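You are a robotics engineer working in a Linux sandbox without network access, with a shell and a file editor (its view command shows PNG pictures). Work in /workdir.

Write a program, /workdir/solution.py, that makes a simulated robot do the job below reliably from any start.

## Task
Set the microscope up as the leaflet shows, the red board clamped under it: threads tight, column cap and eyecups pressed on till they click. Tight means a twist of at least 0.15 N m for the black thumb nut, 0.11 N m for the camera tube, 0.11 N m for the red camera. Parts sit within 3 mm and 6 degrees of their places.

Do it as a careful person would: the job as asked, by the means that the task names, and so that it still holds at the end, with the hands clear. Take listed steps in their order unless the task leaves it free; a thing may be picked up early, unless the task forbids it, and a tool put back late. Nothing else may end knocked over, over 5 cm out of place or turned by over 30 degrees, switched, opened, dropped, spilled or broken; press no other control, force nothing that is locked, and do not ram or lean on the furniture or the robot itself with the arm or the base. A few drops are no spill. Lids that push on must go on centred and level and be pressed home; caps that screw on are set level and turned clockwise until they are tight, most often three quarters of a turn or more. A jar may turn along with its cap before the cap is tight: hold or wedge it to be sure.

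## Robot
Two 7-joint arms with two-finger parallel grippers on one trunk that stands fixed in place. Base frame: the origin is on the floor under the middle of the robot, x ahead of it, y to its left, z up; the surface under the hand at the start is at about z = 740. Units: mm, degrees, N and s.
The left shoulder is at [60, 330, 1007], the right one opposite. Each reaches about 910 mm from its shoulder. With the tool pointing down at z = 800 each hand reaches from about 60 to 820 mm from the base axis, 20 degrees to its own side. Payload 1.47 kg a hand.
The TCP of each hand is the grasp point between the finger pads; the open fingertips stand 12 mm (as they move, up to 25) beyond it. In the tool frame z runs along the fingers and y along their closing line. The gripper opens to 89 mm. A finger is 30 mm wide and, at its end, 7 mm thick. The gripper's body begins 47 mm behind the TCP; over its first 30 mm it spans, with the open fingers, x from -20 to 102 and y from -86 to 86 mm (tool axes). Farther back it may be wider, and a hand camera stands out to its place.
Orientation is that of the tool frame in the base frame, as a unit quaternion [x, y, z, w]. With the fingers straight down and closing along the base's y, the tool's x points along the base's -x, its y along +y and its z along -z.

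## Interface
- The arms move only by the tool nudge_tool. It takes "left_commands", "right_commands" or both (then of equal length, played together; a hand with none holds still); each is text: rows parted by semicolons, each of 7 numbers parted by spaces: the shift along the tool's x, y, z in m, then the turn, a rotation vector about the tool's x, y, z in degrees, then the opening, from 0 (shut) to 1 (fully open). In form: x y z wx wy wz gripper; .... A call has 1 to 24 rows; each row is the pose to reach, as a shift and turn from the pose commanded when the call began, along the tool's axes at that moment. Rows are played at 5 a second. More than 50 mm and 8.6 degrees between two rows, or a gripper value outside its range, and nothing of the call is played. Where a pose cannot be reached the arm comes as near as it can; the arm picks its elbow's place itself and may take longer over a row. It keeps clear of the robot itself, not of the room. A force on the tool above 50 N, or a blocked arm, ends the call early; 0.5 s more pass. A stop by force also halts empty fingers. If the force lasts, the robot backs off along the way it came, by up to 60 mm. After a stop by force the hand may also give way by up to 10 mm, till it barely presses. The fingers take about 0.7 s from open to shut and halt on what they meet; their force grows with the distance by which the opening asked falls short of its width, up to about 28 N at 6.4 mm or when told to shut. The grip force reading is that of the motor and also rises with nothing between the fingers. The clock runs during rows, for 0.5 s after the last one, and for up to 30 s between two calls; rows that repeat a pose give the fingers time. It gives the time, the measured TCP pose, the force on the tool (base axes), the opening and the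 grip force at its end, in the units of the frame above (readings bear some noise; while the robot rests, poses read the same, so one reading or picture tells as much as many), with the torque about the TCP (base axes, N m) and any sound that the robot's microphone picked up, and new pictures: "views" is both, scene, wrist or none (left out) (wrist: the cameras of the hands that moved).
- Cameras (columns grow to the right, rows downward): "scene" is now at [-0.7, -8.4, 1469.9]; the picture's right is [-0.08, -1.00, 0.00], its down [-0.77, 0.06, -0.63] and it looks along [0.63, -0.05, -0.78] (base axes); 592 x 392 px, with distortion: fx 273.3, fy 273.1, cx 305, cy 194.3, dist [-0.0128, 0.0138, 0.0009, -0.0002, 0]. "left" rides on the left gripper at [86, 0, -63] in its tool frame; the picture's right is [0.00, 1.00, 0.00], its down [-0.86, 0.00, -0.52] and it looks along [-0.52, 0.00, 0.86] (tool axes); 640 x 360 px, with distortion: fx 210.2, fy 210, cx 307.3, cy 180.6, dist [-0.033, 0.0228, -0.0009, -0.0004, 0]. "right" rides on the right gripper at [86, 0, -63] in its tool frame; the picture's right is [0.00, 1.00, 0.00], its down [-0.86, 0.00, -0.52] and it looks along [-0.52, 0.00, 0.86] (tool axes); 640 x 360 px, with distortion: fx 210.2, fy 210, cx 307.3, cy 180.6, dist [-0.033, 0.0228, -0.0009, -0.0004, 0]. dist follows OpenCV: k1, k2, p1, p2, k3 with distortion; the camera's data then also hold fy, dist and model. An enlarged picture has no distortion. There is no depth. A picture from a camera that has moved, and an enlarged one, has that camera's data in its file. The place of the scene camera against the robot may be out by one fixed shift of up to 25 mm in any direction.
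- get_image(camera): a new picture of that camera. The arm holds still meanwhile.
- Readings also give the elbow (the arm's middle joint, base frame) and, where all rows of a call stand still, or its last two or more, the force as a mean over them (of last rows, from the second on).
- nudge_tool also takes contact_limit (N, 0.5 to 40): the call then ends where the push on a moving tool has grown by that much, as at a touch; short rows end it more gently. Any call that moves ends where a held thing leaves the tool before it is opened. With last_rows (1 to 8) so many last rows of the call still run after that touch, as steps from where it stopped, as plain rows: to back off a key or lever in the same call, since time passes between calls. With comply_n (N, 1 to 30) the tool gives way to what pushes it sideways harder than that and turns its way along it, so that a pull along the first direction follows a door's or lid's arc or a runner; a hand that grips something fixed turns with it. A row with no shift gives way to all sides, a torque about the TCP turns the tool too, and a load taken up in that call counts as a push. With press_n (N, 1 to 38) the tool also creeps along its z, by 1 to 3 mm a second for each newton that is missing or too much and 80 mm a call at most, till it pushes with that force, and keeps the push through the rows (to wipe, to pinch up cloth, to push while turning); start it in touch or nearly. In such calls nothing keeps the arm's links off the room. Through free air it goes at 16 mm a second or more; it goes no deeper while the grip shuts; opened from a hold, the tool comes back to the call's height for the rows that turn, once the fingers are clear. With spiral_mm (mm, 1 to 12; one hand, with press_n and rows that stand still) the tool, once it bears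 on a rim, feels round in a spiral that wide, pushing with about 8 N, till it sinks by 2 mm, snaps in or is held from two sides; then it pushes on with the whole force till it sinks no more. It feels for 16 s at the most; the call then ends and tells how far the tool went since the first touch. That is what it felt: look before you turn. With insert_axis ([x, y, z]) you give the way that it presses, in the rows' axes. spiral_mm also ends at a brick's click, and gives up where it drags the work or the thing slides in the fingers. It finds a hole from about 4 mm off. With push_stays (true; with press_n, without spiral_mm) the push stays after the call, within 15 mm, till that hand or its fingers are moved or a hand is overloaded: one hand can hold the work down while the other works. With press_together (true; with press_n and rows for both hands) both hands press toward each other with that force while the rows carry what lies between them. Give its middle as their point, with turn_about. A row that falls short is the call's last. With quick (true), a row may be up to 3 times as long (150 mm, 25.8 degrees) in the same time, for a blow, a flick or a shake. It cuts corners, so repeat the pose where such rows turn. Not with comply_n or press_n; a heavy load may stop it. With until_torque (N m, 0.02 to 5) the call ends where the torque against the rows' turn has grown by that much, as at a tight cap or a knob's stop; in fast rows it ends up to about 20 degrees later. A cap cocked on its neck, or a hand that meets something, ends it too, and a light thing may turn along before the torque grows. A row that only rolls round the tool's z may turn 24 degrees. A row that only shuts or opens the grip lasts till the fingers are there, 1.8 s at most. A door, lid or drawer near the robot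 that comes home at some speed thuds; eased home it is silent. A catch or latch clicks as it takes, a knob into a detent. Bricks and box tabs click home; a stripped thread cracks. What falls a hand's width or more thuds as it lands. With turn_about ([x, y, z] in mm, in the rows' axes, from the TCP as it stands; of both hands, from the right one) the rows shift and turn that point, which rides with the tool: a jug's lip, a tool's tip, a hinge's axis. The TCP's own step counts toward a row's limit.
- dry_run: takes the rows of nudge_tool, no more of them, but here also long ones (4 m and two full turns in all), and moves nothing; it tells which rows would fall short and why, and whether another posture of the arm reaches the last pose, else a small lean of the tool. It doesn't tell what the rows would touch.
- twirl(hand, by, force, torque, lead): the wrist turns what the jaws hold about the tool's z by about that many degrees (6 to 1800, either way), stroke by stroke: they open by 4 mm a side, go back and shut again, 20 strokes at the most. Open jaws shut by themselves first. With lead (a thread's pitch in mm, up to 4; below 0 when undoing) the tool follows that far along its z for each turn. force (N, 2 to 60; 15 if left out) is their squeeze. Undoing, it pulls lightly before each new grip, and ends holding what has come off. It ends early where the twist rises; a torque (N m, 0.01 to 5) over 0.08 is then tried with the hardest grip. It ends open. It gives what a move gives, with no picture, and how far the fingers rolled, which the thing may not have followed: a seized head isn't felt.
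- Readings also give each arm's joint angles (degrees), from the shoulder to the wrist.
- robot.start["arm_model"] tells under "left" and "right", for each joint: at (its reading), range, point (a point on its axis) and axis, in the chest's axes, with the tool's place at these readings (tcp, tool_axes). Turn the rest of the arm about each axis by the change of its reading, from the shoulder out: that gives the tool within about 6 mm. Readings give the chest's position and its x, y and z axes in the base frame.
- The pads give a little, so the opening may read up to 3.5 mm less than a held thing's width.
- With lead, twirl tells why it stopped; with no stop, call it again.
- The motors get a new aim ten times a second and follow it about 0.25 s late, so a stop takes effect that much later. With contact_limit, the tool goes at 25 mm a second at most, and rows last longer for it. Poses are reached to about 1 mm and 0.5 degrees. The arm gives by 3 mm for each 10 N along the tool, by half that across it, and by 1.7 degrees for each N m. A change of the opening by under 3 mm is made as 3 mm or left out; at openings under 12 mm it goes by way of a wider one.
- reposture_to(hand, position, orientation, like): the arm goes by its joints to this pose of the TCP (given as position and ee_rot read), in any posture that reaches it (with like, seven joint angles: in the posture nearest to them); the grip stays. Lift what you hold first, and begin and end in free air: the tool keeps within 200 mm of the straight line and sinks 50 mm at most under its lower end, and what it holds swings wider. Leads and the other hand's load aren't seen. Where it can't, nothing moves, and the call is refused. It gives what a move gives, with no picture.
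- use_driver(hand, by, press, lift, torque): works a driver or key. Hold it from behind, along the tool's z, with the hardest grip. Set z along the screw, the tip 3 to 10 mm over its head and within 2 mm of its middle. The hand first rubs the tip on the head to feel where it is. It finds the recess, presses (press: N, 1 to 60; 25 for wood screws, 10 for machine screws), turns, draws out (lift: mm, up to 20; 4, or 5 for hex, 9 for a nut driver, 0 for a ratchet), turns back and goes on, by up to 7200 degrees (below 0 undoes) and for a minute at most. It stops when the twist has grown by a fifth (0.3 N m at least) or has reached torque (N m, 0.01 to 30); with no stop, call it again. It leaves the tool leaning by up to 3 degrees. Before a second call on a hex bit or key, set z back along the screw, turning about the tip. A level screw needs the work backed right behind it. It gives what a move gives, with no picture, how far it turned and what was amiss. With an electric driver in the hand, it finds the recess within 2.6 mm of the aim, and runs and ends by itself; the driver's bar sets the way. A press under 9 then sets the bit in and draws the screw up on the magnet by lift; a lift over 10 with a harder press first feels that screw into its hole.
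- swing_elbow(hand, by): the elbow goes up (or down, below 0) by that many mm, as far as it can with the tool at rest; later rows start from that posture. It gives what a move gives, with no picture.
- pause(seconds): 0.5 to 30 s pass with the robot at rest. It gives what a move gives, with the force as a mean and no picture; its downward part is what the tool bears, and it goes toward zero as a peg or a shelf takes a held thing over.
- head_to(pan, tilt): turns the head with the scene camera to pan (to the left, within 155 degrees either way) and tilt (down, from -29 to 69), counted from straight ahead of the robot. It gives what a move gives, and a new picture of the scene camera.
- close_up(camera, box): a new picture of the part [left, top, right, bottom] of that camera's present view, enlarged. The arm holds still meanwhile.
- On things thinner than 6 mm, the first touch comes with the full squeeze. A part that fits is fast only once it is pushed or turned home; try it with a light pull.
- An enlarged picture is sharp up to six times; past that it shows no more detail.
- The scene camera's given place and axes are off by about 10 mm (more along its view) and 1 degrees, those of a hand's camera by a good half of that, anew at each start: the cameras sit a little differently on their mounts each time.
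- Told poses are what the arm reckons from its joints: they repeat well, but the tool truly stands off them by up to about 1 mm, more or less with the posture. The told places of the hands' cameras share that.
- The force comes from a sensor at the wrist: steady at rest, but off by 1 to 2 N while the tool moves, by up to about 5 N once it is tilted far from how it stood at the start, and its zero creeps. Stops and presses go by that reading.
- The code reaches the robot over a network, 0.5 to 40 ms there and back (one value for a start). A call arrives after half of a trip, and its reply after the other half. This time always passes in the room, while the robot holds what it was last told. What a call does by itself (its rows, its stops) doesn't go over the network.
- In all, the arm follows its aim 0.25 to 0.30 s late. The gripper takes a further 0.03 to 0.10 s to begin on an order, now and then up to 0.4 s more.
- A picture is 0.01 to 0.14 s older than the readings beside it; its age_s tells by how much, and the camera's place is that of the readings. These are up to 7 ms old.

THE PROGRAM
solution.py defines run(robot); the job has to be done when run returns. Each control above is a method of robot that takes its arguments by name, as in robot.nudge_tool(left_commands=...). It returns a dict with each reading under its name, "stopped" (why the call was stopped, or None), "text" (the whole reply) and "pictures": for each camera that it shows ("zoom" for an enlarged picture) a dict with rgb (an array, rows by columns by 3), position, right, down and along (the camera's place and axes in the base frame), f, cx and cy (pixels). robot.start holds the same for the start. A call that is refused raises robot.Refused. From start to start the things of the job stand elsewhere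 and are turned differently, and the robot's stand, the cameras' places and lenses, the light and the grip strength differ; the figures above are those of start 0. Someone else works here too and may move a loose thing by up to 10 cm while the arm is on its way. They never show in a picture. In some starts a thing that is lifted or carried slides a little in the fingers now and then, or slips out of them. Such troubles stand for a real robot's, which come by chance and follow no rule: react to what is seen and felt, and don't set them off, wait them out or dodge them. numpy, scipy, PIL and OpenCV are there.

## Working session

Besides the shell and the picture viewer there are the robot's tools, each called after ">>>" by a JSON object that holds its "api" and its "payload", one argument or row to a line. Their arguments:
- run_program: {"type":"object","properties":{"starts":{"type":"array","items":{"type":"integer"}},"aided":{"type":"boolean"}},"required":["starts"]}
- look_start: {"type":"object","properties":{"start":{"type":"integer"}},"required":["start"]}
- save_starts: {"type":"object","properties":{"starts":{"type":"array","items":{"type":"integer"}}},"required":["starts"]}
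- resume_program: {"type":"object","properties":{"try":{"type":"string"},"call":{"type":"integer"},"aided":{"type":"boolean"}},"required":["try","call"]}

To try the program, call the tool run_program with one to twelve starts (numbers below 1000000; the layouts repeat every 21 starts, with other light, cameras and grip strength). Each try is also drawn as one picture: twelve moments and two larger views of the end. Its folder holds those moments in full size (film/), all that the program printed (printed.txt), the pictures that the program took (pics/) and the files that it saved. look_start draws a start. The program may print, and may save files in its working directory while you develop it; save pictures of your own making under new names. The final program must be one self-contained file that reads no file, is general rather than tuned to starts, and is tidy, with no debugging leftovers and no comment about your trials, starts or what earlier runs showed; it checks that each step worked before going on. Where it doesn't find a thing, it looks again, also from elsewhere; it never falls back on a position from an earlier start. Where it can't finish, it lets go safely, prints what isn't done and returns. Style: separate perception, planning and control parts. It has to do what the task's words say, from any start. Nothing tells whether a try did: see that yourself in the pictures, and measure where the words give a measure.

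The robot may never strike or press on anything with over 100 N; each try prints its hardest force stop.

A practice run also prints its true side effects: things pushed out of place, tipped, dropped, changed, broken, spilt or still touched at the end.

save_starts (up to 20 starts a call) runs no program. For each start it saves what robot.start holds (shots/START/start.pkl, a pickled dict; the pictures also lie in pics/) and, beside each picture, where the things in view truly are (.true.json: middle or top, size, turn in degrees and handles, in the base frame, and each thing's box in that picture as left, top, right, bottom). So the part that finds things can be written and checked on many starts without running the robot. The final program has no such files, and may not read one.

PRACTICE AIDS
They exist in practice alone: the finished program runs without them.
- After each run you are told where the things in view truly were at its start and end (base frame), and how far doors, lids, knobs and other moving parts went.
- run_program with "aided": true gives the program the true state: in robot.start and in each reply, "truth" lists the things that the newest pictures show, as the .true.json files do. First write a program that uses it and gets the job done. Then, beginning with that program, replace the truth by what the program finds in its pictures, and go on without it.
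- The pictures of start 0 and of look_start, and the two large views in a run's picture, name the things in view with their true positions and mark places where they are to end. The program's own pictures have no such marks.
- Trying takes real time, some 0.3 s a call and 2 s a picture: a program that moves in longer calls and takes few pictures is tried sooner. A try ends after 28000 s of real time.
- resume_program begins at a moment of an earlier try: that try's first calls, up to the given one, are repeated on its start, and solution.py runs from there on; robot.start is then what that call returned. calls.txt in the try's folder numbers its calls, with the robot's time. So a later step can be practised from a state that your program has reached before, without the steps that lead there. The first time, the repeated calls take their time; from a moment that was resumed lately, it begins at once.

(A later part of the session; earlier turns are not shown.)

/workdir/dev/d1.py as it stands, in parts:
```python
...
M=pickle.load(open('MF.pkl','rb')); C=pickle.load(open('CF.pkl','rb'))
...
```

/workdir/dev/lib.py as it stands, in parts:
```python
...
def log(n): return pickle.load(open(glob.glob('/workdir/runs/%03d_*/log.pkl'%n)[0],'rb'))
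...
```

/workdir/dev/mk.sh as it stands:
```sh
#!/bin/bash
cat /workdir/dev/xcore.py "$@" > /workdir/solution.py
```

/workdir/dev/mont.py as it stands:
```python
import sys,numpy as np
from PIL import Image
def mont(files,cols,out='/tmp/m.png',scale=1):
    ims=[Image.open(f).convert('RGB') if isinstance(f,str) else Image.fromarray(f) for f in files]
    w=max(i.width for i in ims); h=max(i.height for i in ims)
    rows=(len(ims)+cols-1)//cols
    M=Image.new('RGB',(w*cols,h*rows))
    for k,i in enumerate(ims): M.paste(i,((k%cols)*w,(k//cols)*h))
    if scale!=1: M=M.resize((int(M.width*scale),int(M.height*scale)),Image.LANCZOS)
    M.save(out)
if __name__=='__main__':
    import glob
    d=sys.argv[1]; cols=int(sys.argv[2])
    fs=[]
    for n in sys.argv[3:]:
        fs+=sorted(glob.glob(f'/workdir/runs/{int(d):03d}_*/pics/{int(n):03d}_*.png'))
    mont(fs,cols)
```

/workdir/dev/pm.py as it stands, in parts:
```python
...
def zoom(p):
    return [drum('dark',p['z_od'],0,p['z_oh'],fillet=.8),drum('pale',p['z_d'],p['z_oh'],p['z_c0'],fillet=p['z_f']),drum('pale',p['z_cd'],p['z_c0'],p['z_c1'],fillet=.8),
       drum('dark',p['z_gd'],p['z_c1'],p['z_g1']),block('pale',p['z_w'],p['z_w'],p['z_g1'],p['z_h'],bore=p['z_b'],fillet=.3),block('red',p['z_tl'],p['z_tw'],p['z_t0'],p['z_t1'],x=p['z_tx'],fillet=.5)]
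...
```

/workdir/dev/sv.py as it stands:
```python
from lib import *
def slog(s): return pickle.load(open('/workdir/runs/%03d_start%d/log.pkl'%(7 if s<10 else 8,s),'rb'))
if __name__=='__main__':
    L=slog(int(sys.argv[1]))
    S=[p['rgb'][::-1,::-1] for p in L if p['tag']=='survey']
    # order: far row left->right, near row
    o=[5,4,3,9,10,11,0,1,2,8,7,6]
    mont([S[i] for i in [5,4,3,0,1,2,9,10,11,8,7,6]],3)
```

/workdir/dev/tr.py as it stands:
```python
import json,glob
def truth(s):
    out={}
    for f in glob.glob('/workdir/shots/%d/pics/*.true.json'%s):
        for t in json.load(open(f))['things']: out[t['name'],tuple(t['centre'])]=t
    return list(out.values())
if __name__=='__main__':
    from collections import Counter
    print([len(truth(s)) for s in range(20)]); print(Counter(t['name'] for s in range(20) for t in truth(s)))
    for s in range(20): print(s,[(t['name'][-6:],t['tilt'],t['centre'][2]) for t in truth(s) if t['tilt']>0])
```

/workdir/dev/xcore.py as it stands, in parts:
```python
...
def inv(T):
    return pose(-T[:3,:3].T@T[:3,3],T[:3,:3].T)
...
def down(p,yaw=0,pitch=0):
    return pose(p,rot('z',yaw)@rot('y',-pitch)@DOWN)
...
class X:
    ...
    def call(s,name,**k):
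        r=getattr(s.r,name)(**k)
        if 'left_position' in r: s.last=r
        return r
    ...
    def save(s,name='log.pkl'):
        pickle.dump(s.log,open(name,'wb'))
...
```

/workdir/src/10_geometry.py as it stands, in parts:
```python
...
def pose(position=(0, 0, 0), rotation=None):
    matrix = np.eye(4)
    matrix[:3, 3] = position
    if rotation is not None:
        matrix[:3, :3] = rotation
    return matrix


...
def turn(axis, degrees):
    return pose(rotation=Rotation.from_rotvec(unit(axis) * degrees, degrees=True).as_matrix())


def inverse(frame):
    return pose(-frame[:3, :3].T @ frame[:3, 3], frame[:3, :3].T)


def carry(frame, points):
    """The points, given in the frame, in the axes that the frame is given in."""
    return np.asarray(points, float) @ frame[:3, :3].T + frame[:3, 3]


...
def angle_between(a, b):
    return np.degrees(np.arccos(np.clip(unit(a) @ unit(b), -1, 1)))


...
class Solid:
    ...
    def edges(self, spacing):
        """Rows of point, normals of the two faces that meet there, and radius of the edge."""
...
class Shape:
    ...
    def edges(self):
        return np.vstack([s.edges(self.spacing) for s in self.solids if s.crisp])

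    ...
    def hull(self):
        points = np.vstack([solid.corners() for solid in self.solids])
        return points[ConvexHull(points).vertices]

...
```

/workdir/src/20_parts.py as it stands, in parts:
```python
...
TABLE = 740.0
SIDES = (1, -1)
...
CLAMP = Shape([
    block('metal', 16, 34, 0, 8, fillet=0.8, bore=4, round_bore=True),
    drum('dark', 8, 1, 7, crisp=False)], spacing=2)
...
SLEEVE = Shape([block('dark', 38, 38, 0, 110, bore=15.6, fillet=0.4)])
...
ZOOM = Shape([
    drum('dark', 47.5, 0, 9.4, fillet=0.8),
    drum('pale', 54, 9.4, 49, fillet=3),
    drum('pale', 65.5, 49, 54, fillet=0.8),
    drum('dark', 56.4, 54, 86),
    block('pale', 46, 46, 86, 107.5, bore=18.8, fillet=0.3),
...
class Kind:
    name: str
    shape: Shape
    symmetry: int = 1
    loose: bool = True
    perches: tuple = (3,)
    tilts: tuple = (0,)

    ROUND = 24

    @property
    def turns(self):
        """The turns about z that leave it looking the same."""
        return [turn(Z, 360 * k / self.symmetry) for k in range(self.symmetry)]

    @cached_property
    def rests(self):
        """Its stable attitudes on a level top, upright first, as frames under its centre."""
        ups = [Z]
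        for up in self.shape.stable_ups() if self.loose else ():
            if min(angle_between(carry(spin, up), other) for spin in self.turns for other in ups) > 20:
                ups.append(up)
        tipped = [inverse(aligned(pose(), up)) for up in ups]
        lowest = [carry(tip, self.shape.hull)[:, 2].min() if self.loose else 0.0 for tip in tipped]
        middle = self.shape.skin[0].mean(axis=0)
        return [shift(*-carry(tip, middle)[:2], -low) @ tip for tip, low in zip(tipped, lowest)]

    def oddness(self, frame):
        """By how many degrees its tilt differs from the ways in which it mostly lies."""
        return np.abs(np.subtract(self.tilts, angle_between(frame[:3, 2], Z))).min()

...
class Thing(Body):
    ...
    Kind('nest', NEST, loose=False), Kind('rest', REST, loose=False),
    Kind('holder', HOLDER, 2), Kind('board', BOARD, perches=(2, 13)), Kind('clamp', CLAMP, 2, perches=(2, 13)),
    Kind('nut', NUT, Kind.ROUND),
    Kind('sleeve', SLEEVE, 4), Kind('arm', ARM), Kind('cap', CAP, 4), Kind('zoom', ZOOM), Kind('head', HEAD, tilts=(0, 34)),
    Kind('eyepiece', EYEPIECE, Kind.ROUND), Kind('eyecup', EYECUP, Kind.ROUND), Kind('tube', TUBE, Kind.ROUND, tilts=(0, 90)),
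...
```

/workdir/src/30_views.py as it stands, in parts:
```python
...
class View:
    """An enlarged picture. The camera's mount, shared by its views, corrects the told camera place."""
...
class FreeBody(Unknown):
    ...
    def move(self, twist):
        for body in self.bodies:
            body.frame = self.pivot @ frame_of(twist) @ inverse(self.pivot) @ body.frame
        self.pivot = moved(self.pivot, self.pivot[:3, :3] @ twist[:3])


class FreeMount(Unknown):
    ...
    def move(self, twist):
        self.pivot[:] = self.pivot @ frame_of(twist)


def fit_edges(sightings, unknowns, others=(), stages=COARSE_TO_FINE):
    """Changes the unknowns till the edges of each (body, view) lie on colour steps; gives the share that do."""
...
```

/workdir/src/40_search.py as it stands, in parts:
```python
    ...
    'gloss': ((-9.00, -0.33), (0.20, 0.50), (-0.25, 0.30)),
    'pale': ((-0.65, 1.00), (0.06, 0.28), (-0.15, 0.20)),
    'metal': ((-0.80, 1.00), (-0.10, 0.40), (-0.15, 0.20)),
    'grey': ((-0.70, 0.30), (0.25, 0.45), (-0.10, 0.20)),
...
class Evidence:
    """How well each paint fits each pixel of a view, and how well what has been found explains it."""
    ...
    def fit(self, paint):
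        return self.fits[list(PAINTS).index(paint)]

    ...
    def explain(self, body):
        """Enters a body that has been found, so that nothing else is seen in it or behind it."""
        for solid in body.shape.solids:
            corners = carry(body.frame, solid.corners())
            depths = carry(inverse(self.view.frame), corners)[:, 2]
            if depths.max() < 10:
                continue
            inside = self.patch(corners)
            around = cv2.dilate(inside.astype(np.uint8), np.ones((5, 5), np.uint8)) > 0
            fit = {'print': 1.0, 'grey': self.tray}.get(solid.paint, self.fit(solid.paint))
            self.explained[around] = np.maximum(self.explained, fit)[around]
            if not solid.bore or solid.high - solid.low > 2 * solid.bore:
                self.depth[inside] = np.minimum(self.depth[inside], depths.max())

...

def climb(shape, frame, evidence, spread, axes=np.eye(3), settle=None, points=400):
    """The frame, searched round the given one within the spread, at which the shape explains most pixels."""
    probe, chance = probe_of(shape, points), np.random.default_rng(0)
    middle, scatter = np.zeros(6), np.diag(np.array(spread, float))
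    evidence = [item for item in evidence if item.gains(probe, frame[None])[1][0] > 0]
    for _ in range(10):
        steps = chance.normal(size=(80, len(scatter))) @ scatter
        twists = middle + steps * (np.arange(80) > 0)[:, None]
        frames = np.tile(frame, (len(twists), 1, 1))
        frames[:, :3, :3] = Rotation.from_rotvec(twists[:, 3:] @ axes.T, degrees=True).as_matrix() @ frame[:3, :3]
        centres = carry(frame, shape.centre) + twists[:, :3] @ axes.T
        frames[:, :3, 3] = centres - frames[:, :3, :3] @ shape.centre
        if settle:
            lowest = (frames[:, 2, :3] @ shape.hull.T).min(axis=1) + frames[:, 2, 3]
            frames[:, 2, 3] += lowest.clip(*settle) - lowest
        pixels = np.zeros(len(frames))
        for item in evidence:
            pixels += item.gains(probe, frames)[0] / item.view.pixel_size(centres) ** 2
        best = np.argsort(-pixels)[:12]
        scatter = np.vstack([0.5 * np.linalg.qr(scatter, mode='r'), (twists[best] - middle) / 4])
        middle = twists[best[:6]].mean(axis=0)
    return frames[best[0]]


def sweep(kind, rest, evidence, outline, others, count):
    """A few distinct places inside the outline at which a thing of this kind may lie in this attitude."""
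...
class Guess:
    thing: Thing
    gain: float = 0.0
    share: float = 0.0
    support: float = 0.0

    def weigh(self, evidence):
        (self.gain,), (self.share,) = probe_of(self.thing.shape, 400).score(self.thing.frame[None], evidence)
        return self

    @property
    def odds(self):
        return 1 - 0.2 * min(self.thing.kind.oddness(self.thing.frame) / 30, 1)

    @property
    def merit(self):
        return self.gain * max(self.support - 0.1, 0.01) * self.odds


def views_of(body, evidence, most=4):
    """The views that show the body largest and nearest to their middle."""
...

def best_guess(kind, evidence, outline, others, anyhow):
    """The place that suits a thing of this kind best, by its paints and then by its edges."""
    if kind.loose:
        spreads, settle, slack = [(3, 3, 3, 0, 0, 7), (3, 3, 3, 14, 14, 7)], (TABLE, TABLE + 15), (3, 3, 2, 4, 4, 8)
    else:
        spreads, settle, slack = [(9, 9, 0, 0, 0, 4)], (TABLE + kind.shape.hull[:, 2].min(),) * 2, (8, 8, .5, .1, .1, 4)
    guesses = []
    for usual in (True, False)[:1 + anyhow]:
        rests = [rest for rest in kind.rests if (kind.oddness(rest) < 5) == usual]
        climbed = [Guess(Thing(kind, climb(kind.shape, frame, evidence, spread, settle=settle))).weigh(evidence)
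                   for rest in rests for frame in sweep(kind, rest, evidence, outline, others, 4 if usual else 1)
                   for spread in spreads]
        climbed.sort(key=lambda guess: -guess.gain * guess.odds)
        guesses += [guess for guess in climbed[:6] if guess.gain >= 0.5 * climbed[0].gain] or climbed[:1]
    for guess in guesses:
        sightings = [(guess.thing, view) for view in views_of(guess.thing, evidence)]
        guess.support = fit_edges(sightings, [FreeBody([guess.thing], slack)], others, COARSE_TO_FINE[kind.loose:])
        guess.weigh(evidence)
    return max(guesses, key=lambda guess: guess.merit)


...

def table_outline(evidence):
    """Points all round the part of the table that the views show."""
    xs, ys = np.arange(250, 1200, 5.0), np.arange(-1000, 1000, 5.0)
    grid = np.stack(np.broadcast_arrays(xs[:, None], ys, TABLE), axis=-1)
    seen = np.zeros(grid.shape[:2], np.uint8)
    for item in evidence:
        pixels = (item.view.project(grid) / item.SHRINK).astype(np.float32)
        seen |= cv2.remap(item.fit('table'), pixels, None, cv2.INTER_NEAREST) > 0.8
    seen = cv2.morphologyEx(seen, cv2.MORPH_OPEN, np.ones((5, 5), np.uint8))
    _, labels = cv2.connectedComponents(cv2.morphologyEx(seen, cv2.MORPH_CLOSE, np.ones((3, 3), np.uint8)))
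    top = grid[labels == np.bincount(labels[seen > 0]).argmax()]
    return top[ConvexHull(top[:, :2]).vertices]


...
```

View /tmp/m.png

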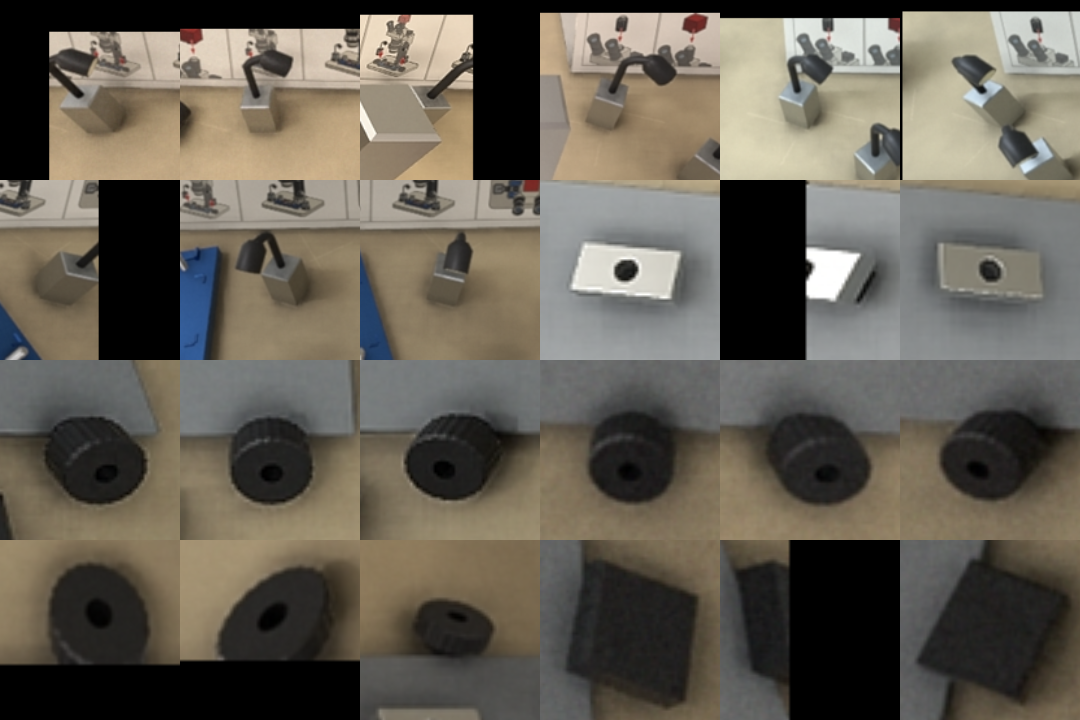

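```bash
cd /workdir; python3 - <<'E'
p='src/40_search.py'; s=open(p).read()
s=s.replace("'metal': ((-0.80, 1.00)","'metal': ((-0.80, 2.00)").replace("'pale': ((-0.65, 1.00)","'pale': ((-0.65, 2.00)")
s=s.replace("fit = {'print': 1.0, 'grey': self.tray}","fit = {'print': 1.0 - 0.4 * self.fit('dark'), 'grey': self.tray}")
a=s.index("def best_guess("); b=s.index("def table_outline")
s=s[:a]+'''def best_guess(kind, evidence, outline, others, thorough):
    """The place that suits a thing of this kind best, by its paints and then by its edges."""
    if kind.loose:
        spreads = [(3, 3, 3, tilt, tilt, 7) for tilt in (0, 14, 30)[:2 + thorough]]
        settle, slack = (TABLE, TABLE + 15), (3, 3, 2, 4, 4, 8)
    else:
        spreads, slack = [(9, 9, 0, 0, 0, 4)], (8, 8, 0.5, 0.1, 0.1, 4)
        settle = (TABLE + kind.shape.hull[:, 2].min(),) * 2
    guesses = []
    for rest in kind.rests:
        usual = kind.oddness(rest) < 5
        if usual or thorough:
            frames = sweep(kind, rest, evidence, outline, others, (4, 10)[thorough] if usual else 1)
            guesses += [Guess(Thing(kind, climb(kind.shape, frame, evidence, spread, settle=settle))).weigh(evidence)
                        for frame in frames for spread in spreads[:3 if usual else 1]]
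    guesses.sort(key=lambda guess: -guess.gain * guess.odds)
    if not thorough:
        guesses = [guess for guess in guesses[:6] if guess.gain >= 0.5 * guesses[0].gain] or guesses[:1]
    for guess in guesses:
        sightings = [(guess.thing, view) for view in views_of(guess.thing, evidence)]
        guess.support = fit_edges(sightings, [FreeBody([guess.thing], slack)], others, COARSE_TO_FINE[kind.loose:])
        guess.weigh(evidence)
    return max(guesses, key=lambda guess: guess.merit, default=Guess(Thing(kind, pose())))


def find_things(kinds, evidence, outline, known=()):
    """Finds one thing for each of the kinds where it can, those that explain most first."""
    wanted, found, guesses, doubtful = list(kinds), [], {}, set()
    hopes = dict.fromkeys(wanted, np.inf)
    while wanted:
        kind = max(wanted, key=lambda kind: guesses[kind].merit if kind in guesses else 0.6 * hopes[kind])
        guess = guesses.pop(kind, None)
        if guess and guess.support < Guess.SURE and kind.loose and kind not in doubtful:
            doubtful.add(kind)
        elif guess:
            wanted.remove(kind)
            if guess.share > 0.05 and guess.support > Guess.LIKELY:
                found.append(guess)
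                for item in evidence:
                    item.explain(guess.thing)
                guesses = {kind: other for kind, other in guesses.items()
                           if other.weigh(evidence).gain >= hopes[kind] - 0.25 * abs(hopes[kind])}
        else:
            others = [*known, *(item.thing for item in found)]
            guesses[kind] = best_guess(kind, evidence, outline, others, kind in doubtful)
            hopes[kind] = guesses[kind].gain
    return found


'''+s[b:]
s=s.replace("""    support: float = 0.0

    def weigh""","""    support: float = 0.0

    LIKELY, SURE = 0.15, 0.35

    def weigh""")
open(p,'w').write(s)
E
cd dev; export OMP_NUM_THREADS=1 OPENBLAS_NUM_THREADS=1; (python3 d1.py 0 1 2 3 4 5 6 7 8 9 > /tmp/da.txt 2>&1 &) ; python3 d1.py 10 11 12 13 14 15 16 17 18 19 > /tmp/db.txt 2>&1; sleep 15; cat /tmp/da.txt /tmp/db.txt
```

```text
0 5 19 
  47s 1 5 19 eyepiece(482,451,765) e4 t9/0 s0.24 q0.36
  28s 2 5 18 
  36s 3 5 19 nest(573,140,751) e0 t0/- s0.23 q0.30
  25s 4 5 19 eyepiece(529,365,763) e2 t1/0 s0.18 q0.46
  26s 5 5 19 nut(439,-358,747) e4 t0/47 s0.49 q0.31
  34s 6 5 19 nest(543,187,750) e0 t0/- s0.21 q0.31; zoom(449,68,793) e11 t0/0 s0.36 q0.56; lamp(808,-7,787) e2 t1/0 s0.18 q0.57; lamp(777,-174,786) e2 t0/0 s0.13 q0.65
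  30s 7 5 19 sleeve(706,125,793) e1 t180/0 s0.38 q0.66
  33s 8 5 19 leaflet(937,-260,869) e0 t0/- s0.40 q0.31
  32s 9 5 19 lamp(825,-56,787) e1 t1/0 s0.13 q0.49
  46s 10 5 19 zoom(705,225,794) e9 t0/0 s0.37 q0.57; cap(473,-186,751) e2 t4/13 s0.44 q0.44
  51s 11 5 19 nest(546,292,751) e0 t0/- s0.20 q0.36
  33s 12 5 19 sleeve(846,169,792) e2 t180/0 s0.50 q0.56
  33s 13 5 19 leaflet(934,-162,869) e0 t0/- s0.41 q0.31; rest(704,484,748) e0 t0/- s0.10 q0.53; cap(507,-430,750) e2 t0/11 s0.54 q0.41; nut(427,-324,746) e3 t2/47 s0.50 q0.33
  34s 14 5 19 lamp(806,-91,786) e1 t1/0 s0.18 q0.50; clamp(558,-310,756) e1 t156/0 s0.31 q0.56
  29s 15 5 19 
  30s 16 5 19 
  35s 17 5 19 leaflet(936,-171,869) e0 t0/- s0.43 q0.28; lamp(792,11,785) e1 t1/0 s0.20 q0.49
  32s 18 5 19 rest(707,452,748) e0 t0/- s0.09 q0.50; lamp(810,-20,786) e2 t0/0 s0.19 q0.59; clamp(544,-241,757) e3 t162/0 s0.30 q0.58
  45s 19 5 19 zoom(699,170,793) e10 t0/0 s0.40 q0.49; nut(589,-392,746) e3 t7/28 s0.46 q0.37
  29s 
```

```bash
cd /workdir/dev; export OMP_NUM_THREADS=1 OPENBLAS_NUM_THREADS=1; cat > t.py <<'E'
from d1 import *
def setup(s,skip):
    D=pickle.load(open('det/%d.pkl'%s,'rb')); out=pickle.load(open('det/o%d.pkl'%s,'rb'))
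    ps=[p for p in slog(s) if p['tag']=='survey']; vs=[View(p,M[s,p['cam']]) for p in ps]
    ev=[Evidence(v,C[s,p['cam']],out) for v,p in zip(vs,ps)]
    T=[Thing(KINDS[n],f) for n,f in D if not skip(n,f)]
    for e in ev:
        for t in T: e.explain(t)
    return ev,out,T
ev,out,T=setup(2,lambda n,f:False)
print([t.kind.name for t in T])
k=KINDS['lamp']
for fr in sweep(k,k.rests[0],ev,out,T,10):
    g=Guess(Thing(k,climb(k.shape,fr,ev,(3,3,3,0,0,7),settle=(740,755)))).weigh(ev)
    q=fit_edges([(g.thing,v) for v in views_of(g.thing,ev)],[FreeBody([g.thing],(3,3,2,4,4,8))],T,COARSE_TO_FINE[1:])
    print(g.thing.centre,'%.0f %.2f q%.2f'%(g.gain,g.share,q))
for yaw in (-179,-89,1,91):
    f=pose((833,-246,787))@turn(Z,yaw)@pose(-k.shape.centre); g=Guess(Thing(k,f)).weigh(ev); print(yaw,g.gain,g.share)
ev,out,T=setup(5,lambda n,f:n=='nut' and f[0,3]<450)
k=KINDS['nut']
for sp in (0,14,30):
  for fr in sweep(k,k.rests[0],ev,out,T,2):
    g=Guess(Thing(k,climb(k.shape,fr,ev,(3,3,3,sp,sp,7),settle=(740,755)))).weigh(ev)
    q=fit_edges([(g.thing,v) for v in views_of(g.thing,ev)],[FreeBody([g.thing],(3,3,2,4,4,8))],T,COARSE_TO_FINE[1:])
    print(sp,g.thing.centre,g.thing.frame[:3,2],'%.0f %.2f q%.2f'%(g.gain,g.share,q))
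for hd in range(0,360,45):
    f=pose((442,-358,750))@turn(Z,hd)@turn(Y,47)@pose(-k.shape.centre)
    g=Guess(Thing(k,climb(k.shape,f,ev,(2,2,2,10,10,7),settle=(740,755)))).weigh(ev)
    q=fit_edges([(g.thing,v) for v in views_of(g.thing,ev)],[FreeBody([g.thing],(3,3,2,4,4,8))],T,COARSE_TO_FINE[1:])
    print(hd,g.thing.centre,g.thing.frame[:3,2],'%.0f %.2f q%.2f'%(g.gain,g.share,q))
E
python3 t.py
```

```text
['leaflet', 'base', 'tray', 'rest', 'nest', 'arm', 'holder', 'head', 'zoom', 'sleeve', 'camera', 'board', 'lamp', 'cap', 'tube', 'eyepiece', 'eyepiece', 'nut', 'nut', 'eyecup', 'eyecup', 'clamp', 'clamp']
[ 953.58 -485.25  790.  ] 0 0.00 q0.00
[ 949.41 -490.47  797.04] 0 0.00 q0.00
[ 946.21 -490.13  795.85] 0 0.00 q0.00
[ 832.64 -246.52  786.82] 61 0.03 q0.49
[ 953.99 -495.21  793.85] 0 0.00 q0.00
[ 955.22 -477.95  795.04] 0 0.00 q0.00
[ 956.31 -491.25  795.51] 0 0.00 q0.00
[ 948.85 -530.78  795.27] 0 0.00 q0.00
[ 949.69 -634.    795.01] 0 0.00 q0.00
[ 947.34 -588.69  796.3 ] 0 0.00 q0.00
-179 -330.088023006738 -0.17910757455087492
-89 -0.7293270167971733 -0.0003957368457149396
1 -461.30691524683255 -0.25030766630305645
91 -523.674006832994 -0.2841483927978849
0 [ 439.57 -358.57  747.01] [-0.02 -0.01  1.  ] 257 0.49 q0.30
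0 [510.37 234.21 761.42] [-0. -0.  1.] 93 0.18 q0.03
14 [ 439.7  -358.56  746.96] [-0.03 -0.01  1.  ] 258 0.49 q0.29
14 [507.11 236.6  763.52] [-0.11  0.24  0.96] 94 0.18 q0.07
30 [ 439.49 -358.54  747.13] [-0.03 -0.01  1.  ] 256 0.49 q0.30
30 [512.06 233.89 763.06] [0.12 0.22 0.97] 94 0.18 q0.12
0 [ 437.72 -358.33  748.96] [ 0.48 -0.06  0.87] 236 0.45 q0.33
45 [ 438.55 -359.29  749.44] [0.28 0.55 0.79] 242 0.46 q0.27
90 [ 439.27 -358.53  747.49] [-0.03 -0.02  1.  ] 255 0.48 q0.30
135 [ 441.36 -359.02  747.34] [-0.55  0.22  0.81] 244 0.46 q0.35
180 [ 440.57 -358.51  748.55] [-0.76 -0.06  0.65] 256 0.49 q0.51
225 [ 440.44 -358.23  748.1 ] [-0.6  -0.34  0.72] 245 0.47 q0.34
270 [ 440.35 -358.88  746.28] [ 0.02 -0.01  1.  ] 250 0.47 q0.28
315 [ 440.43 -358.83  746.22] [ 0.02 -0.03  1.  ] 253 0.48 q0.28
```

```bash
cd /workdir; python3 - <<'E'
p='src/40_search.py'; s=open(p).read()
a=s.index("def best_guess("); b=s.index("def find_things")
s=s[:a]+'''def variants(kind, frame, evidence, tipped):
    """Guesses near the frame that suit the paints: with its tilt, a little off it and, if asked, far off it."""
    if not kind.loose:
        level = TABLE + kind.shape.hull[:, 2].min()
        return [Guess(Thing(kind, climb(kind.shape, frame, evidence, (9, 9, 0, 0, 0, 4), (level, level))))]
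    middle = pose(carry(frame, kind.shape.centre))
    starts = [(frame, 0), (frame, 14)]
    starts += [(middle @ turn(turn(Z, side)[:3, 0], 35) @ inverse(middle) @ frame, 10) for side in range(0, 360, 60) if tipped]
    return [Guess(Thing(kind, climb(kind.shape, start, evidence, (3, 3, 3, tilt, tilt, 7), (TABLE, TABLE + 15))))
            for start, tilt in starts]


def best_of(guesses, evidence, others):
    """Fits the edges of each guess, and gives the one that suits the views best."""
    for guess in guesses:
        thing = guess.thing
        slack = (3, 3, 2, 4, 4, 8) if thing.kind.loose else (8, 8, 0.5, 0.1, 0.1, 4)
        sightings = [(thing, view) for view in views_of(thing, evidence)]
        guess.support = fit_edges(sightings, [FreeBody([thing], slack)], others, COARSE_TO_FINE[thing.kind.loose:])
        thing.frame = thing.kind.righted(thing.frame)
        guess.weigh(evidence)
    return max(guesses, key=lambda guess: guess.merit)


def best_guess(kind, evidence, outline, others, thorough):
    """The place that suits a thing of this kind best, by its paints and then by its edges."""
    guesses = [Guess(Thing(kind, pose()))]
    for rest in kind.rests:
        usual = kind.oddness(rest) < 5
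        if usual or thorough:
            frames = sweep(kind, rest, evidence, outline, others, (4, 10)[thorough] if usual else 1)
            for rank, frame in enumerate(frames):
                guesses += variants(kind, frame, evidence, thorough and usual and rank < 2)
    guesses.sort(key=lambda guess: -guess.weigh(evidence).gain * guess.odds)
    least = guesses[0].gain * (0 if thorough else 0.5)
    return best_of([guess for guess in guesses[:30 if thorough else 6] if guess.gain >= least], evidence, others)


'''+s[b:]
s=s.replace("if guess.share > 0.05 and guess.support > Guess.LIKELY:","if guess.share > 0.02 and guess.support > Guess.LIKELY:")
s=s.replace("LIKELY, SURE = 0.15, 0.35","LIKELY, SURE = 0.2, 0.38")
s=s.replace("def climb(shape, frame, evidence, spread, axes=np.eye(3), settle=None, points=400):","def climb(shape, frame, evidence, spread, settle=None, axes=np.eye(3), points=400):")
open(p,'w').write(s)
p='src/20_parts.py'; s=open(p).read()
s=s.replace("""    tilts: tuple = (0,)

""","""    tilts: tuple = (0,)
    reversible: bool = False

""")
s=s.replace("""            if min(angle_between(carry(spin, up), other) for spin in self.turns for other in ups) > 20:
                ups.append(up)
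""","""            alike = [carry(spin, up * (1, side, side)) for spin in self.turns for side in SIDES[:1 + self.reversible]]
            if min(angle_between(one, other) for one in alike for other in ups) > 20:
                ups.append(up)
""")
s=s.replace('''    def oddness(self''','''    def righted(self, frame):
        """The same place with z up, if it is the same thing upside down."""
        if not self.reversible or frame[2, 2] >= 0:
            return frame
        return frame @ pose(self.shape.centre) @ turn(X, 180) @ pose(-self.shape.centre)

    def oddness(self''')
s=s.replace("Kind('clamp', CLAMP, 2, perches=(2, 13))","Kind('clamp', CLAMP, 2, perches=(2, 13), reversible=True)").replace("Kind('sleeve', SLEEVE, 4)","Kind('sleeve', SLEEVE, 4, reversible=True)")
s=s.replace("Kind('zoom', ZOOM)","Kind('zoom', ZOOM)")
open(p,'w').write(s)
E
cd dev; export OMP_NUM_THREADS=1 OPENBLAS_NUM_THREADS=1; (python3 d1.py 0 1 2 3 4 5 6 7 8 9 > /tmp/da.txt 2>&1 &) ; (python3 d1.py 10 11 12 13 14 15 16 17 18 19 > /tmp/db.txt 2>&1 &); ls ../runs/005_start1 ../runs/006_start8; cat e3.py | head -50
```

```text
../runs/005_start1:
calls.txt
film
film.png
log.pkl
pics
printed.txt
solution.py

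../runs/006_start8:
calls.txt
film
film.png
log.pkl
pics
printed.txt
solution.py
def hop(x,h,T,zs=1020):
    cur=x.T(h); up=cur.copy(); up[2,3]=max(cur[2,3],zs)
    K=Kin(x.r.start,h)
    up2=T.copy(); up2[2,3]=max(T[2,3],zs)
    if K.ik(up2,x.last[h+'_joint angles'],it=150) is None: print('skip',T[:3,3]); return False
    x.move(h,up)
    return goto(x,h,up2) and goto(x,h,T)
def run(robot):
    x=X(robot); x.park()
    for b in ([150,100,310,206],[270,100,430,206],[380,100,540,206],[120,170,280,276],[250,170,410,276],[380,170,540,276]): x.pic('scene',b,'scene')
    for h,sg in(('left',1),('right',-1)):
        x.move(h,down([520,sg*300,1050]))
        for g in (1,.5,0):
            x.move(h,x.T(h),g=g,hold=4)
            x.pic(h,tag='fwide %s'%g)
            if g==1:
                x.pic(h,[80,200,280,313],'finger'); x.pic(h,[335,200,535,313],'finger')
            else: x.pic(h,[160,180,460,349],'finger')
        x.move(h,x.T(h),g=1,hold=4)
    c=[620,-20,760]
    for h,sg in(('left',1),('right',-1)):
        for yaw,el,d in((0,80,330),(0,45,380),(-50,45,380),(-90,55,350),(30,50,380)):
            T=look_pose(c,d,yaw*sg,el)
            if hop(x,h,T,1040):
                shoot(x,h,c,125,'base'); 
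                if h=='right':
                    shoot(x,h,[590,-115,770],40,'socket'); shoot(x,h,[685,-20,860],115,'column')
        hop(x,h,down([300,sg*450,1050]))
    for yaw,el in((0,89),(-30,30),(45,30),(110,50),(200,59),(290,50),(-70,25)):
        c=[552,363,776]
        if hop(x,'left',look_pose(c,290,yaw,el),960): shoot(x,'left',c,85,'arm')
    hop(x,'left',down([300,450,1050]))
    for yaw,el in((0,75),(30,25),(-45,25),(70,25),(-290,59)):
        c=[668,-405,765]
        if hop(x,'right',look_pose(c,290,yaw,el),940): shoot(x,'right',c,65,'cam')
    hop(x,'right',down([430,-150,1050]))
    # the right gripper seen by the left camera
    c=[430,-150,1110]
    hop(x,'left',look_pose(c,380,-90,5),1000)
    for yaw in (0,-45,-90,-135):
        x.move('right',down([430,-150,1050],yaw)); shoot(x,'left',c,130,'grip')
        if yaw==-90:
            for g in (1,.75,.5,.25,0):
                x.move('right',x.T('right'),g=g,hold=4); shoot(x,'left',[430,-150,1075],62,'gopen')
            x.move('right',x.T('right'),g=1,hold=4)
        if yaw==0: shoot(x,'left',[430,-150,1075],62,'gside'); x.pic('left',tag='gwide')
    x.save()
```

```bash
cd /workdir/dev; cat /tmp/da.txt /tmp/db.txt; python3 - <<'E'
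from lib import *
for n in (3,4,5):
    try:
        L=log(n); print(n,[(i,p['tag']) for i,p in enumerate(L)][:75])
    except Exception as e: print(n,e)
E
```

```text
0 5 19 
  46s 1 5 19 eyepiece(482,451,765) e4 t9/0 s0.24 q0.36
  35s 2 5 18 
  37s 3 5 19 nest(573,140,751) e0 t0/- s0.23 q0.30
  30s 4 5 19 eyepiece(529,365,763) e2 t1/0 s0.18 q0.46
  30s 5 5 19 nut(439,-358,748) e3 t3/47 s0.46 q0.34
  38s 6 5 19 nest(543,187,750) e0 t0/- s0.21 q0.31; zoom(449,68,793) e11 t0/0 s0.36 q0.56; lamp(808,-7,787) e2 t1/0 s0.18 q0.57; lamp(777,-174,786) e2 t0/0 s0.13 q0.65
10 5 19 zoom(705,225,794) e9 t0/0 s0.37 q0.57; cap(473,-186,751) e2 t4/13 s0.44 q0.44
  46s 11 5 19 nest(546,292,751) e0 t0/- s0.20 q0.36
  34s 12 5 19 sleeve(843,169,795) e3 t0/0 s0.49 q0.24
  35s 13 5 19 leaflet(934,-162,869) e0 t0/- s0.41 q0.31; rest(704,484,748) e0 t0/- s0.10 q0.53; cap(507,-430,750) e2 t0/11 s0.54 q0.41
  43s 14 5 19 lamp(806,-91,786) e1 t1/0 s0.18 q0.50; clamp(558,-310,756) e1 t24/0 s0.26 q0.56
  31s 15 5 19 
  44s 16 5 19 lamp(803,-441,784) e2 t1/0 s0.20 q0.49
3 list index out of range
4 [(0, ''), (1, ''), (2, ''), (3, ''), (4, ''), (5, ''), (6, ''), (7, ''), (8, ''), (9, ''), (10, ''), (11, ''), (12, ''), (13, ''), (14, ''), (15, ''), (16, ''), (17, ''), (18, ''), (19, '')]
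5 [(0, 'head 0 89'), (1, 'eyep 0 89'), (2, 'sleeve -30 38'), (3, 'arm -30 38'), (4, 'zoom -30 38'), (5, 'wide'), (6, 'head -30 38'), (7, 'eyep -30 38'), (8, 'arm 45 38'), (9, 'zoom 45 38'), (10, 'wide'), (11, 'head 45 38'), (12, 'eyep 45 38'), (13, 'head 110 50'), (14, 'eyep 110 50'), (15, 'head 200 59'), (16, 'eyep 200 59'), (17, 'arm 290 59'), (18, 'zoom 290 59'), (19, 'wide'), (20, 'head 290 59'), (21, 'eyep 290 59'), (22, 'board 0 89'), (23, 'clamp 0 89'), (24, 'cup 0 89'), (25, 'holder 30 38'), (26, 'wide'), (27, 'board 30 38'), (28, 'clamp 30 38'), (29, 'lamp 30 38'), (30, 'nut 30 38'), (31, 'cap 30 38'), (32, 'cup 30 38'), (33, 'cam 30 38'), (34, 'tube 30 38'), (35, 'holder -45 38'), (36, 'wide'), (37, 'board -45 38'), (38, 'clamp -45 38'), (39, 'lamp -45 38'), (40, 'nut -45 38'), (41, 'cap -45 38'), (42, 'cup -45 38'), (43, 'cam -45 38'), (44, 'tube -45 38'), (45, 'holder -110 50'), (46, 'wide'), (47, 'board -110 50'), (48, 'clamp -110 50'), (49, 'cup -110 50'), (50, 'cam -110 50'), (51, 'holder -200 59'), (52, 'wide'), (53, 'board -200 59'), (54, 'clamp -200 59'), (55, 'nut -200 59'), (56, 'cap -200 59'), (57, 'cup -200 59'), (58, 'cam -200 59'), (59, 'holder -290 59'), (60, 'wide'), (61, 'board -290 59'), (62, 'clamp -290 59'), (63, 'lamp -290 59'), (64, 'nut -290 59'), (65, 'cap -290 59'), (66, 'cup -290 59'), (67, 'cam -290 59')]
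```

```bash
cd /workdir/dev; python3 - <<'E'
from lib import *
L=log(5)
ims=[L[i]['rgb'][::-1,::-1] for i in (25,35,27,28)]
mont(ims,2,out='/tmp/m2.png')
from PIL import Image
import glob
for f in sorted(glob.glob('/workdir/runs/003_start1/pics/*zoom.png')): print(f,Image.open(f).size)
mont(sorted(glob.glob('/workdir/runs/003_start1/pics/*zoom.png'))[1:5],2)
E
```

```text
/workdir/runs/003_start1/pics/001_zoom.png (592, 393)
/workdir/runs/003_start1/pics/003_zoom.png (592, 393)
/workdir/runs/003_start1/pics/004_zoom.png (592, 393)
/workdir/runs/003_start1/pics/005_zoom.png (592, 393)
/workdir/runs/003_start1/pics/006_zoom.png (592, 393)
```

View /tmp/m2.png

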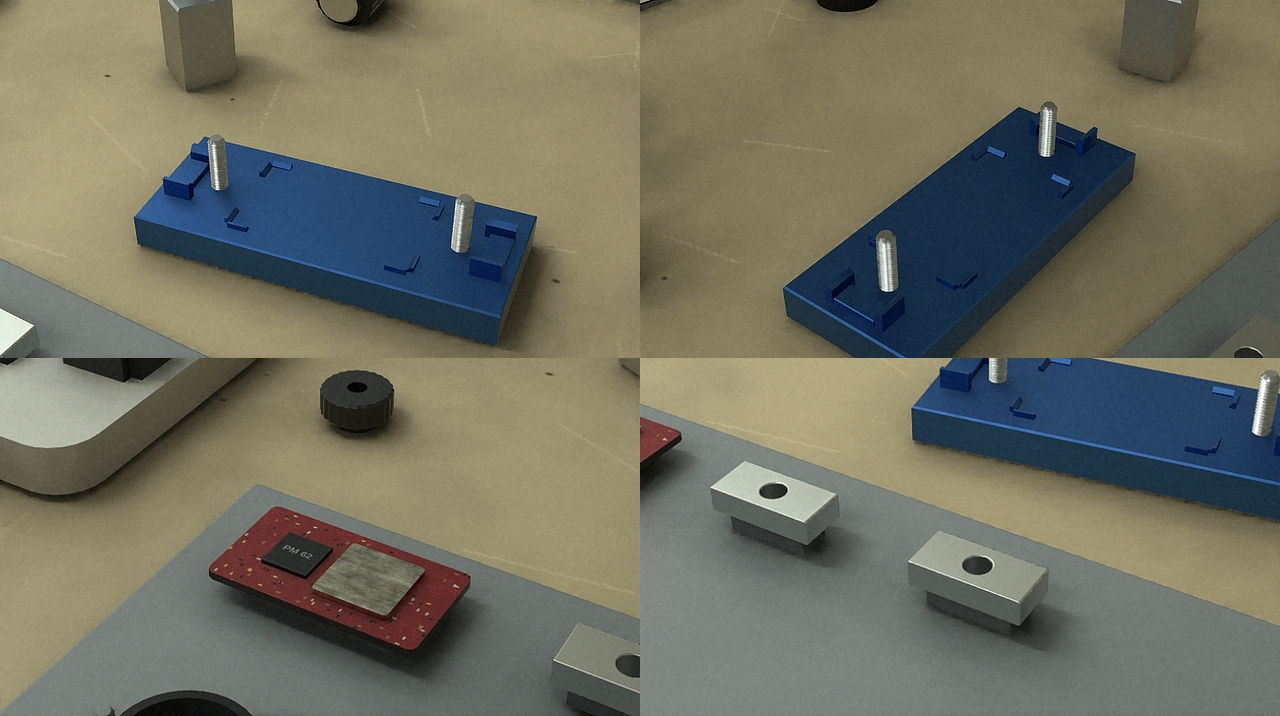

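View /tmp/m.png

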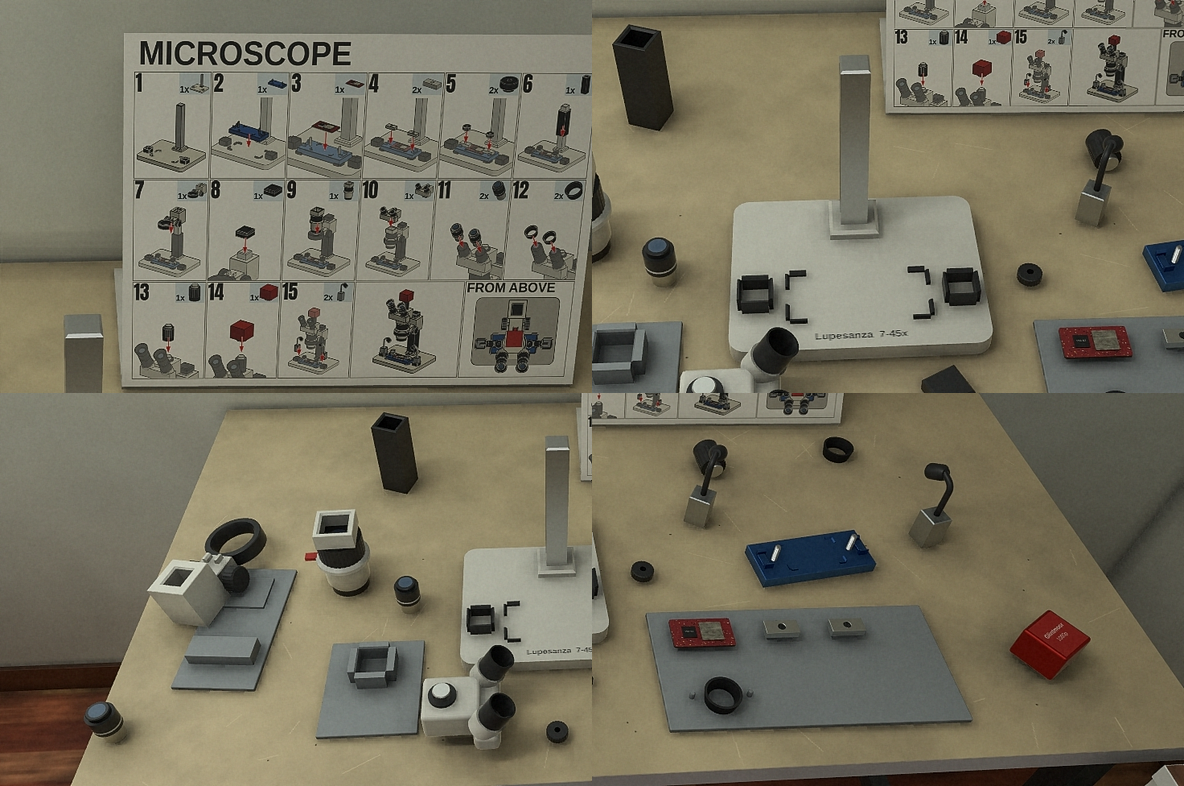

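```bash
cd /workdir/dev; cat > e7.py <<'E'
def rep(x,h,T,tag):
    print(tag,'t%.1f'%x.last['time'],'err',np.round(x.T(h)[:3,3]-T[:3,3],1),np.round(x.last[h+'_joint angles']).astype(int),np.round(x.last[h+'_elbow']).astype(int))
    x.log.append((h,x.T(h),x.last[h+'_joint angles'],x.last[h+'_elbow']))
def rows(x,h,Ts):
    o=[]
    for T in Ts:
        D=inv(x.T(h))@T; o.append(' '.join('%.5f'%v for v in [*(D[:3,3]/1000),*Rot.from_matrix(D[:3,:3]).as_rotvec(degrees=True),1]))
    return ';'.join(o)
def run(robot):
    x=X(robot)
    for h,s in(('left',1),('right',-1)):
        T=down([430,s*400,1080],s*20); x.move(h,T); rep(x,h,T,'pre')
        q=np.array(x.last[h+'_joint angles']); q[0]-=180; q[1]*=-1; q[2]+=180
        try:
            r=x.call('reposture_to',hand=h,position=[float(v) for v in T[:3,3]],orientation=[float(v) for v in Rot.from_matrix(T[:3,:3]).as_quat()],like=[float(v) for v in q]); print(r['text'].split('\n')[-1])
        except robot.Refused as e: print('refused',e)
        rep(x,h,T,'flip')
    h='right'
    r=robot.dry_run(right_commands=rows(x,h,[down([560,-100,1050]),down([700,0,1000]),down([900,0,1000])])); print(r)
    r=robot.dry_run(right_commands=rows(x,h,[down([500,-300,1050],-100),down([500,-300,1050],-200),down([500,-300,1050],-300)])); print(r['text'])
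    r=robot.dry_run(right_commands=rows(x,h,[down([500,-300,1050],60),down([500,-300,1050],120)])); print(r['text'])
    for h,s in(('right',-1),('left',1)):
        for p,yaw,pitch in (([600,150,1050],0,0),([620,20,1070],0,0),([640,0,1070],0,0),([450,100,900],0,0),([450,450,900],0,0),([450,450,900],90,0),([650,450,920],180,-30),([800,350,920],180,-45),([600,350,920],90,0),([600,350,920],0,45),([600,350,920],0,60),([480,150,920],0,0),([280,470,1050],0,0)):
            T=down([p[0],s*p[1],p[2]],s*yaw,pitch); x.move(h,T); rep(x,h,T,'%s %d %d'%(p,yaw,pitch))
            if p[0]==800:
                for by in (-60,60): x.call('swing_elbow',hand=h,by=by); rep(x,h,T,'swing%d'%by)
    x.save()
E
./mk.sh e7.py; cat /tmp/da.txt /tmp/db.txt | tail -22 | cut -c1-220
```

```text
0 5 19 
  46s 1 5 19 eyepiece(482,451,765) e4 t9/0 s0.24 q0.36
  35s 2 5 18 
  37s 3 5 19 nest(573,140,751) e0 t0/- s0.23 q0.30
  30s 4 5 19 eyepiece(529,365,763) e2 t1/0 s0.18 q0.46
  30s 5 5 19 nut(439,-358,748) e3 t3/47 s0.46 q0.34
  38s 6 5 19 nest(543,187,750) e0 t0/- s0.21 q0.31; zoom(449,68,793) e11 t0/0 s0.36 q0.56; lamp(808,-7,787) e2 t1/0 s0.18 q0.57; lamp(777,-174,786) e2 t0/0 s0.13 q0.65
  32s 7 5 19 
  38s 8 5 19 leaflet(937,-260,869) e0 t0/- s0.40 q0.31
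  33s 9 5 19 head(766,269,784) e1 t0/0 s0.41 q0.33; lamp(825,-56,787) e1 t1/0 s0.13 q0.49
  39s 10 5 19 zoom(705,225,794) e9 t0/0 s0.37 q0.57; cap(473,-186,751) e2 t4/13 s0.44 q0.44
  46s 11 5 19 nest(546,292,751) e0 t0/- s0.20 q0.36
  34s 12 5 19 sleeve(843,169,795) e3 t0/0 s0.49 q0.24
  35s 13 5 19 leaflet(934,-162,869) e0 t0/- s0.41 q0.31; rest(704,484,748) e0 t0/- s0.10 q0.53; cap(507,-430,750) e2 t0/11 s0.54 q0.41
  43s 14 5 19 lamp(806,-91,786) e1 t1/0 s0.18 q0.50; clamp(558,-310,756) e1 t24/0 s0.26 q0.56
  31s 15 5 19 
  44s 16 5 19 lamp(803,-441,784) e2 t1/0 s0.20 q0.49
  36s 17 5 19 leaflet(936,-171,869) e0 t0/- s0.43 q0.28; lamp(792,11,785) e1 t1/0 s0.20 q0.49
  47s 18 5 19 rest(707,452,748) e0 t0/- s0.09 q0.50; lamp(810,-20,786) e2 t0/0 s0.19 q0.59; clamp(787,-628,743) e409 t1/0 s0.24 q0.29
  42s 19 5 19 zoom(699,170,793) e10 t0/0 s0.40 q0.49; nut(589,-392,746) e3 t4/28 s0.46 q0.38
  30s 
```

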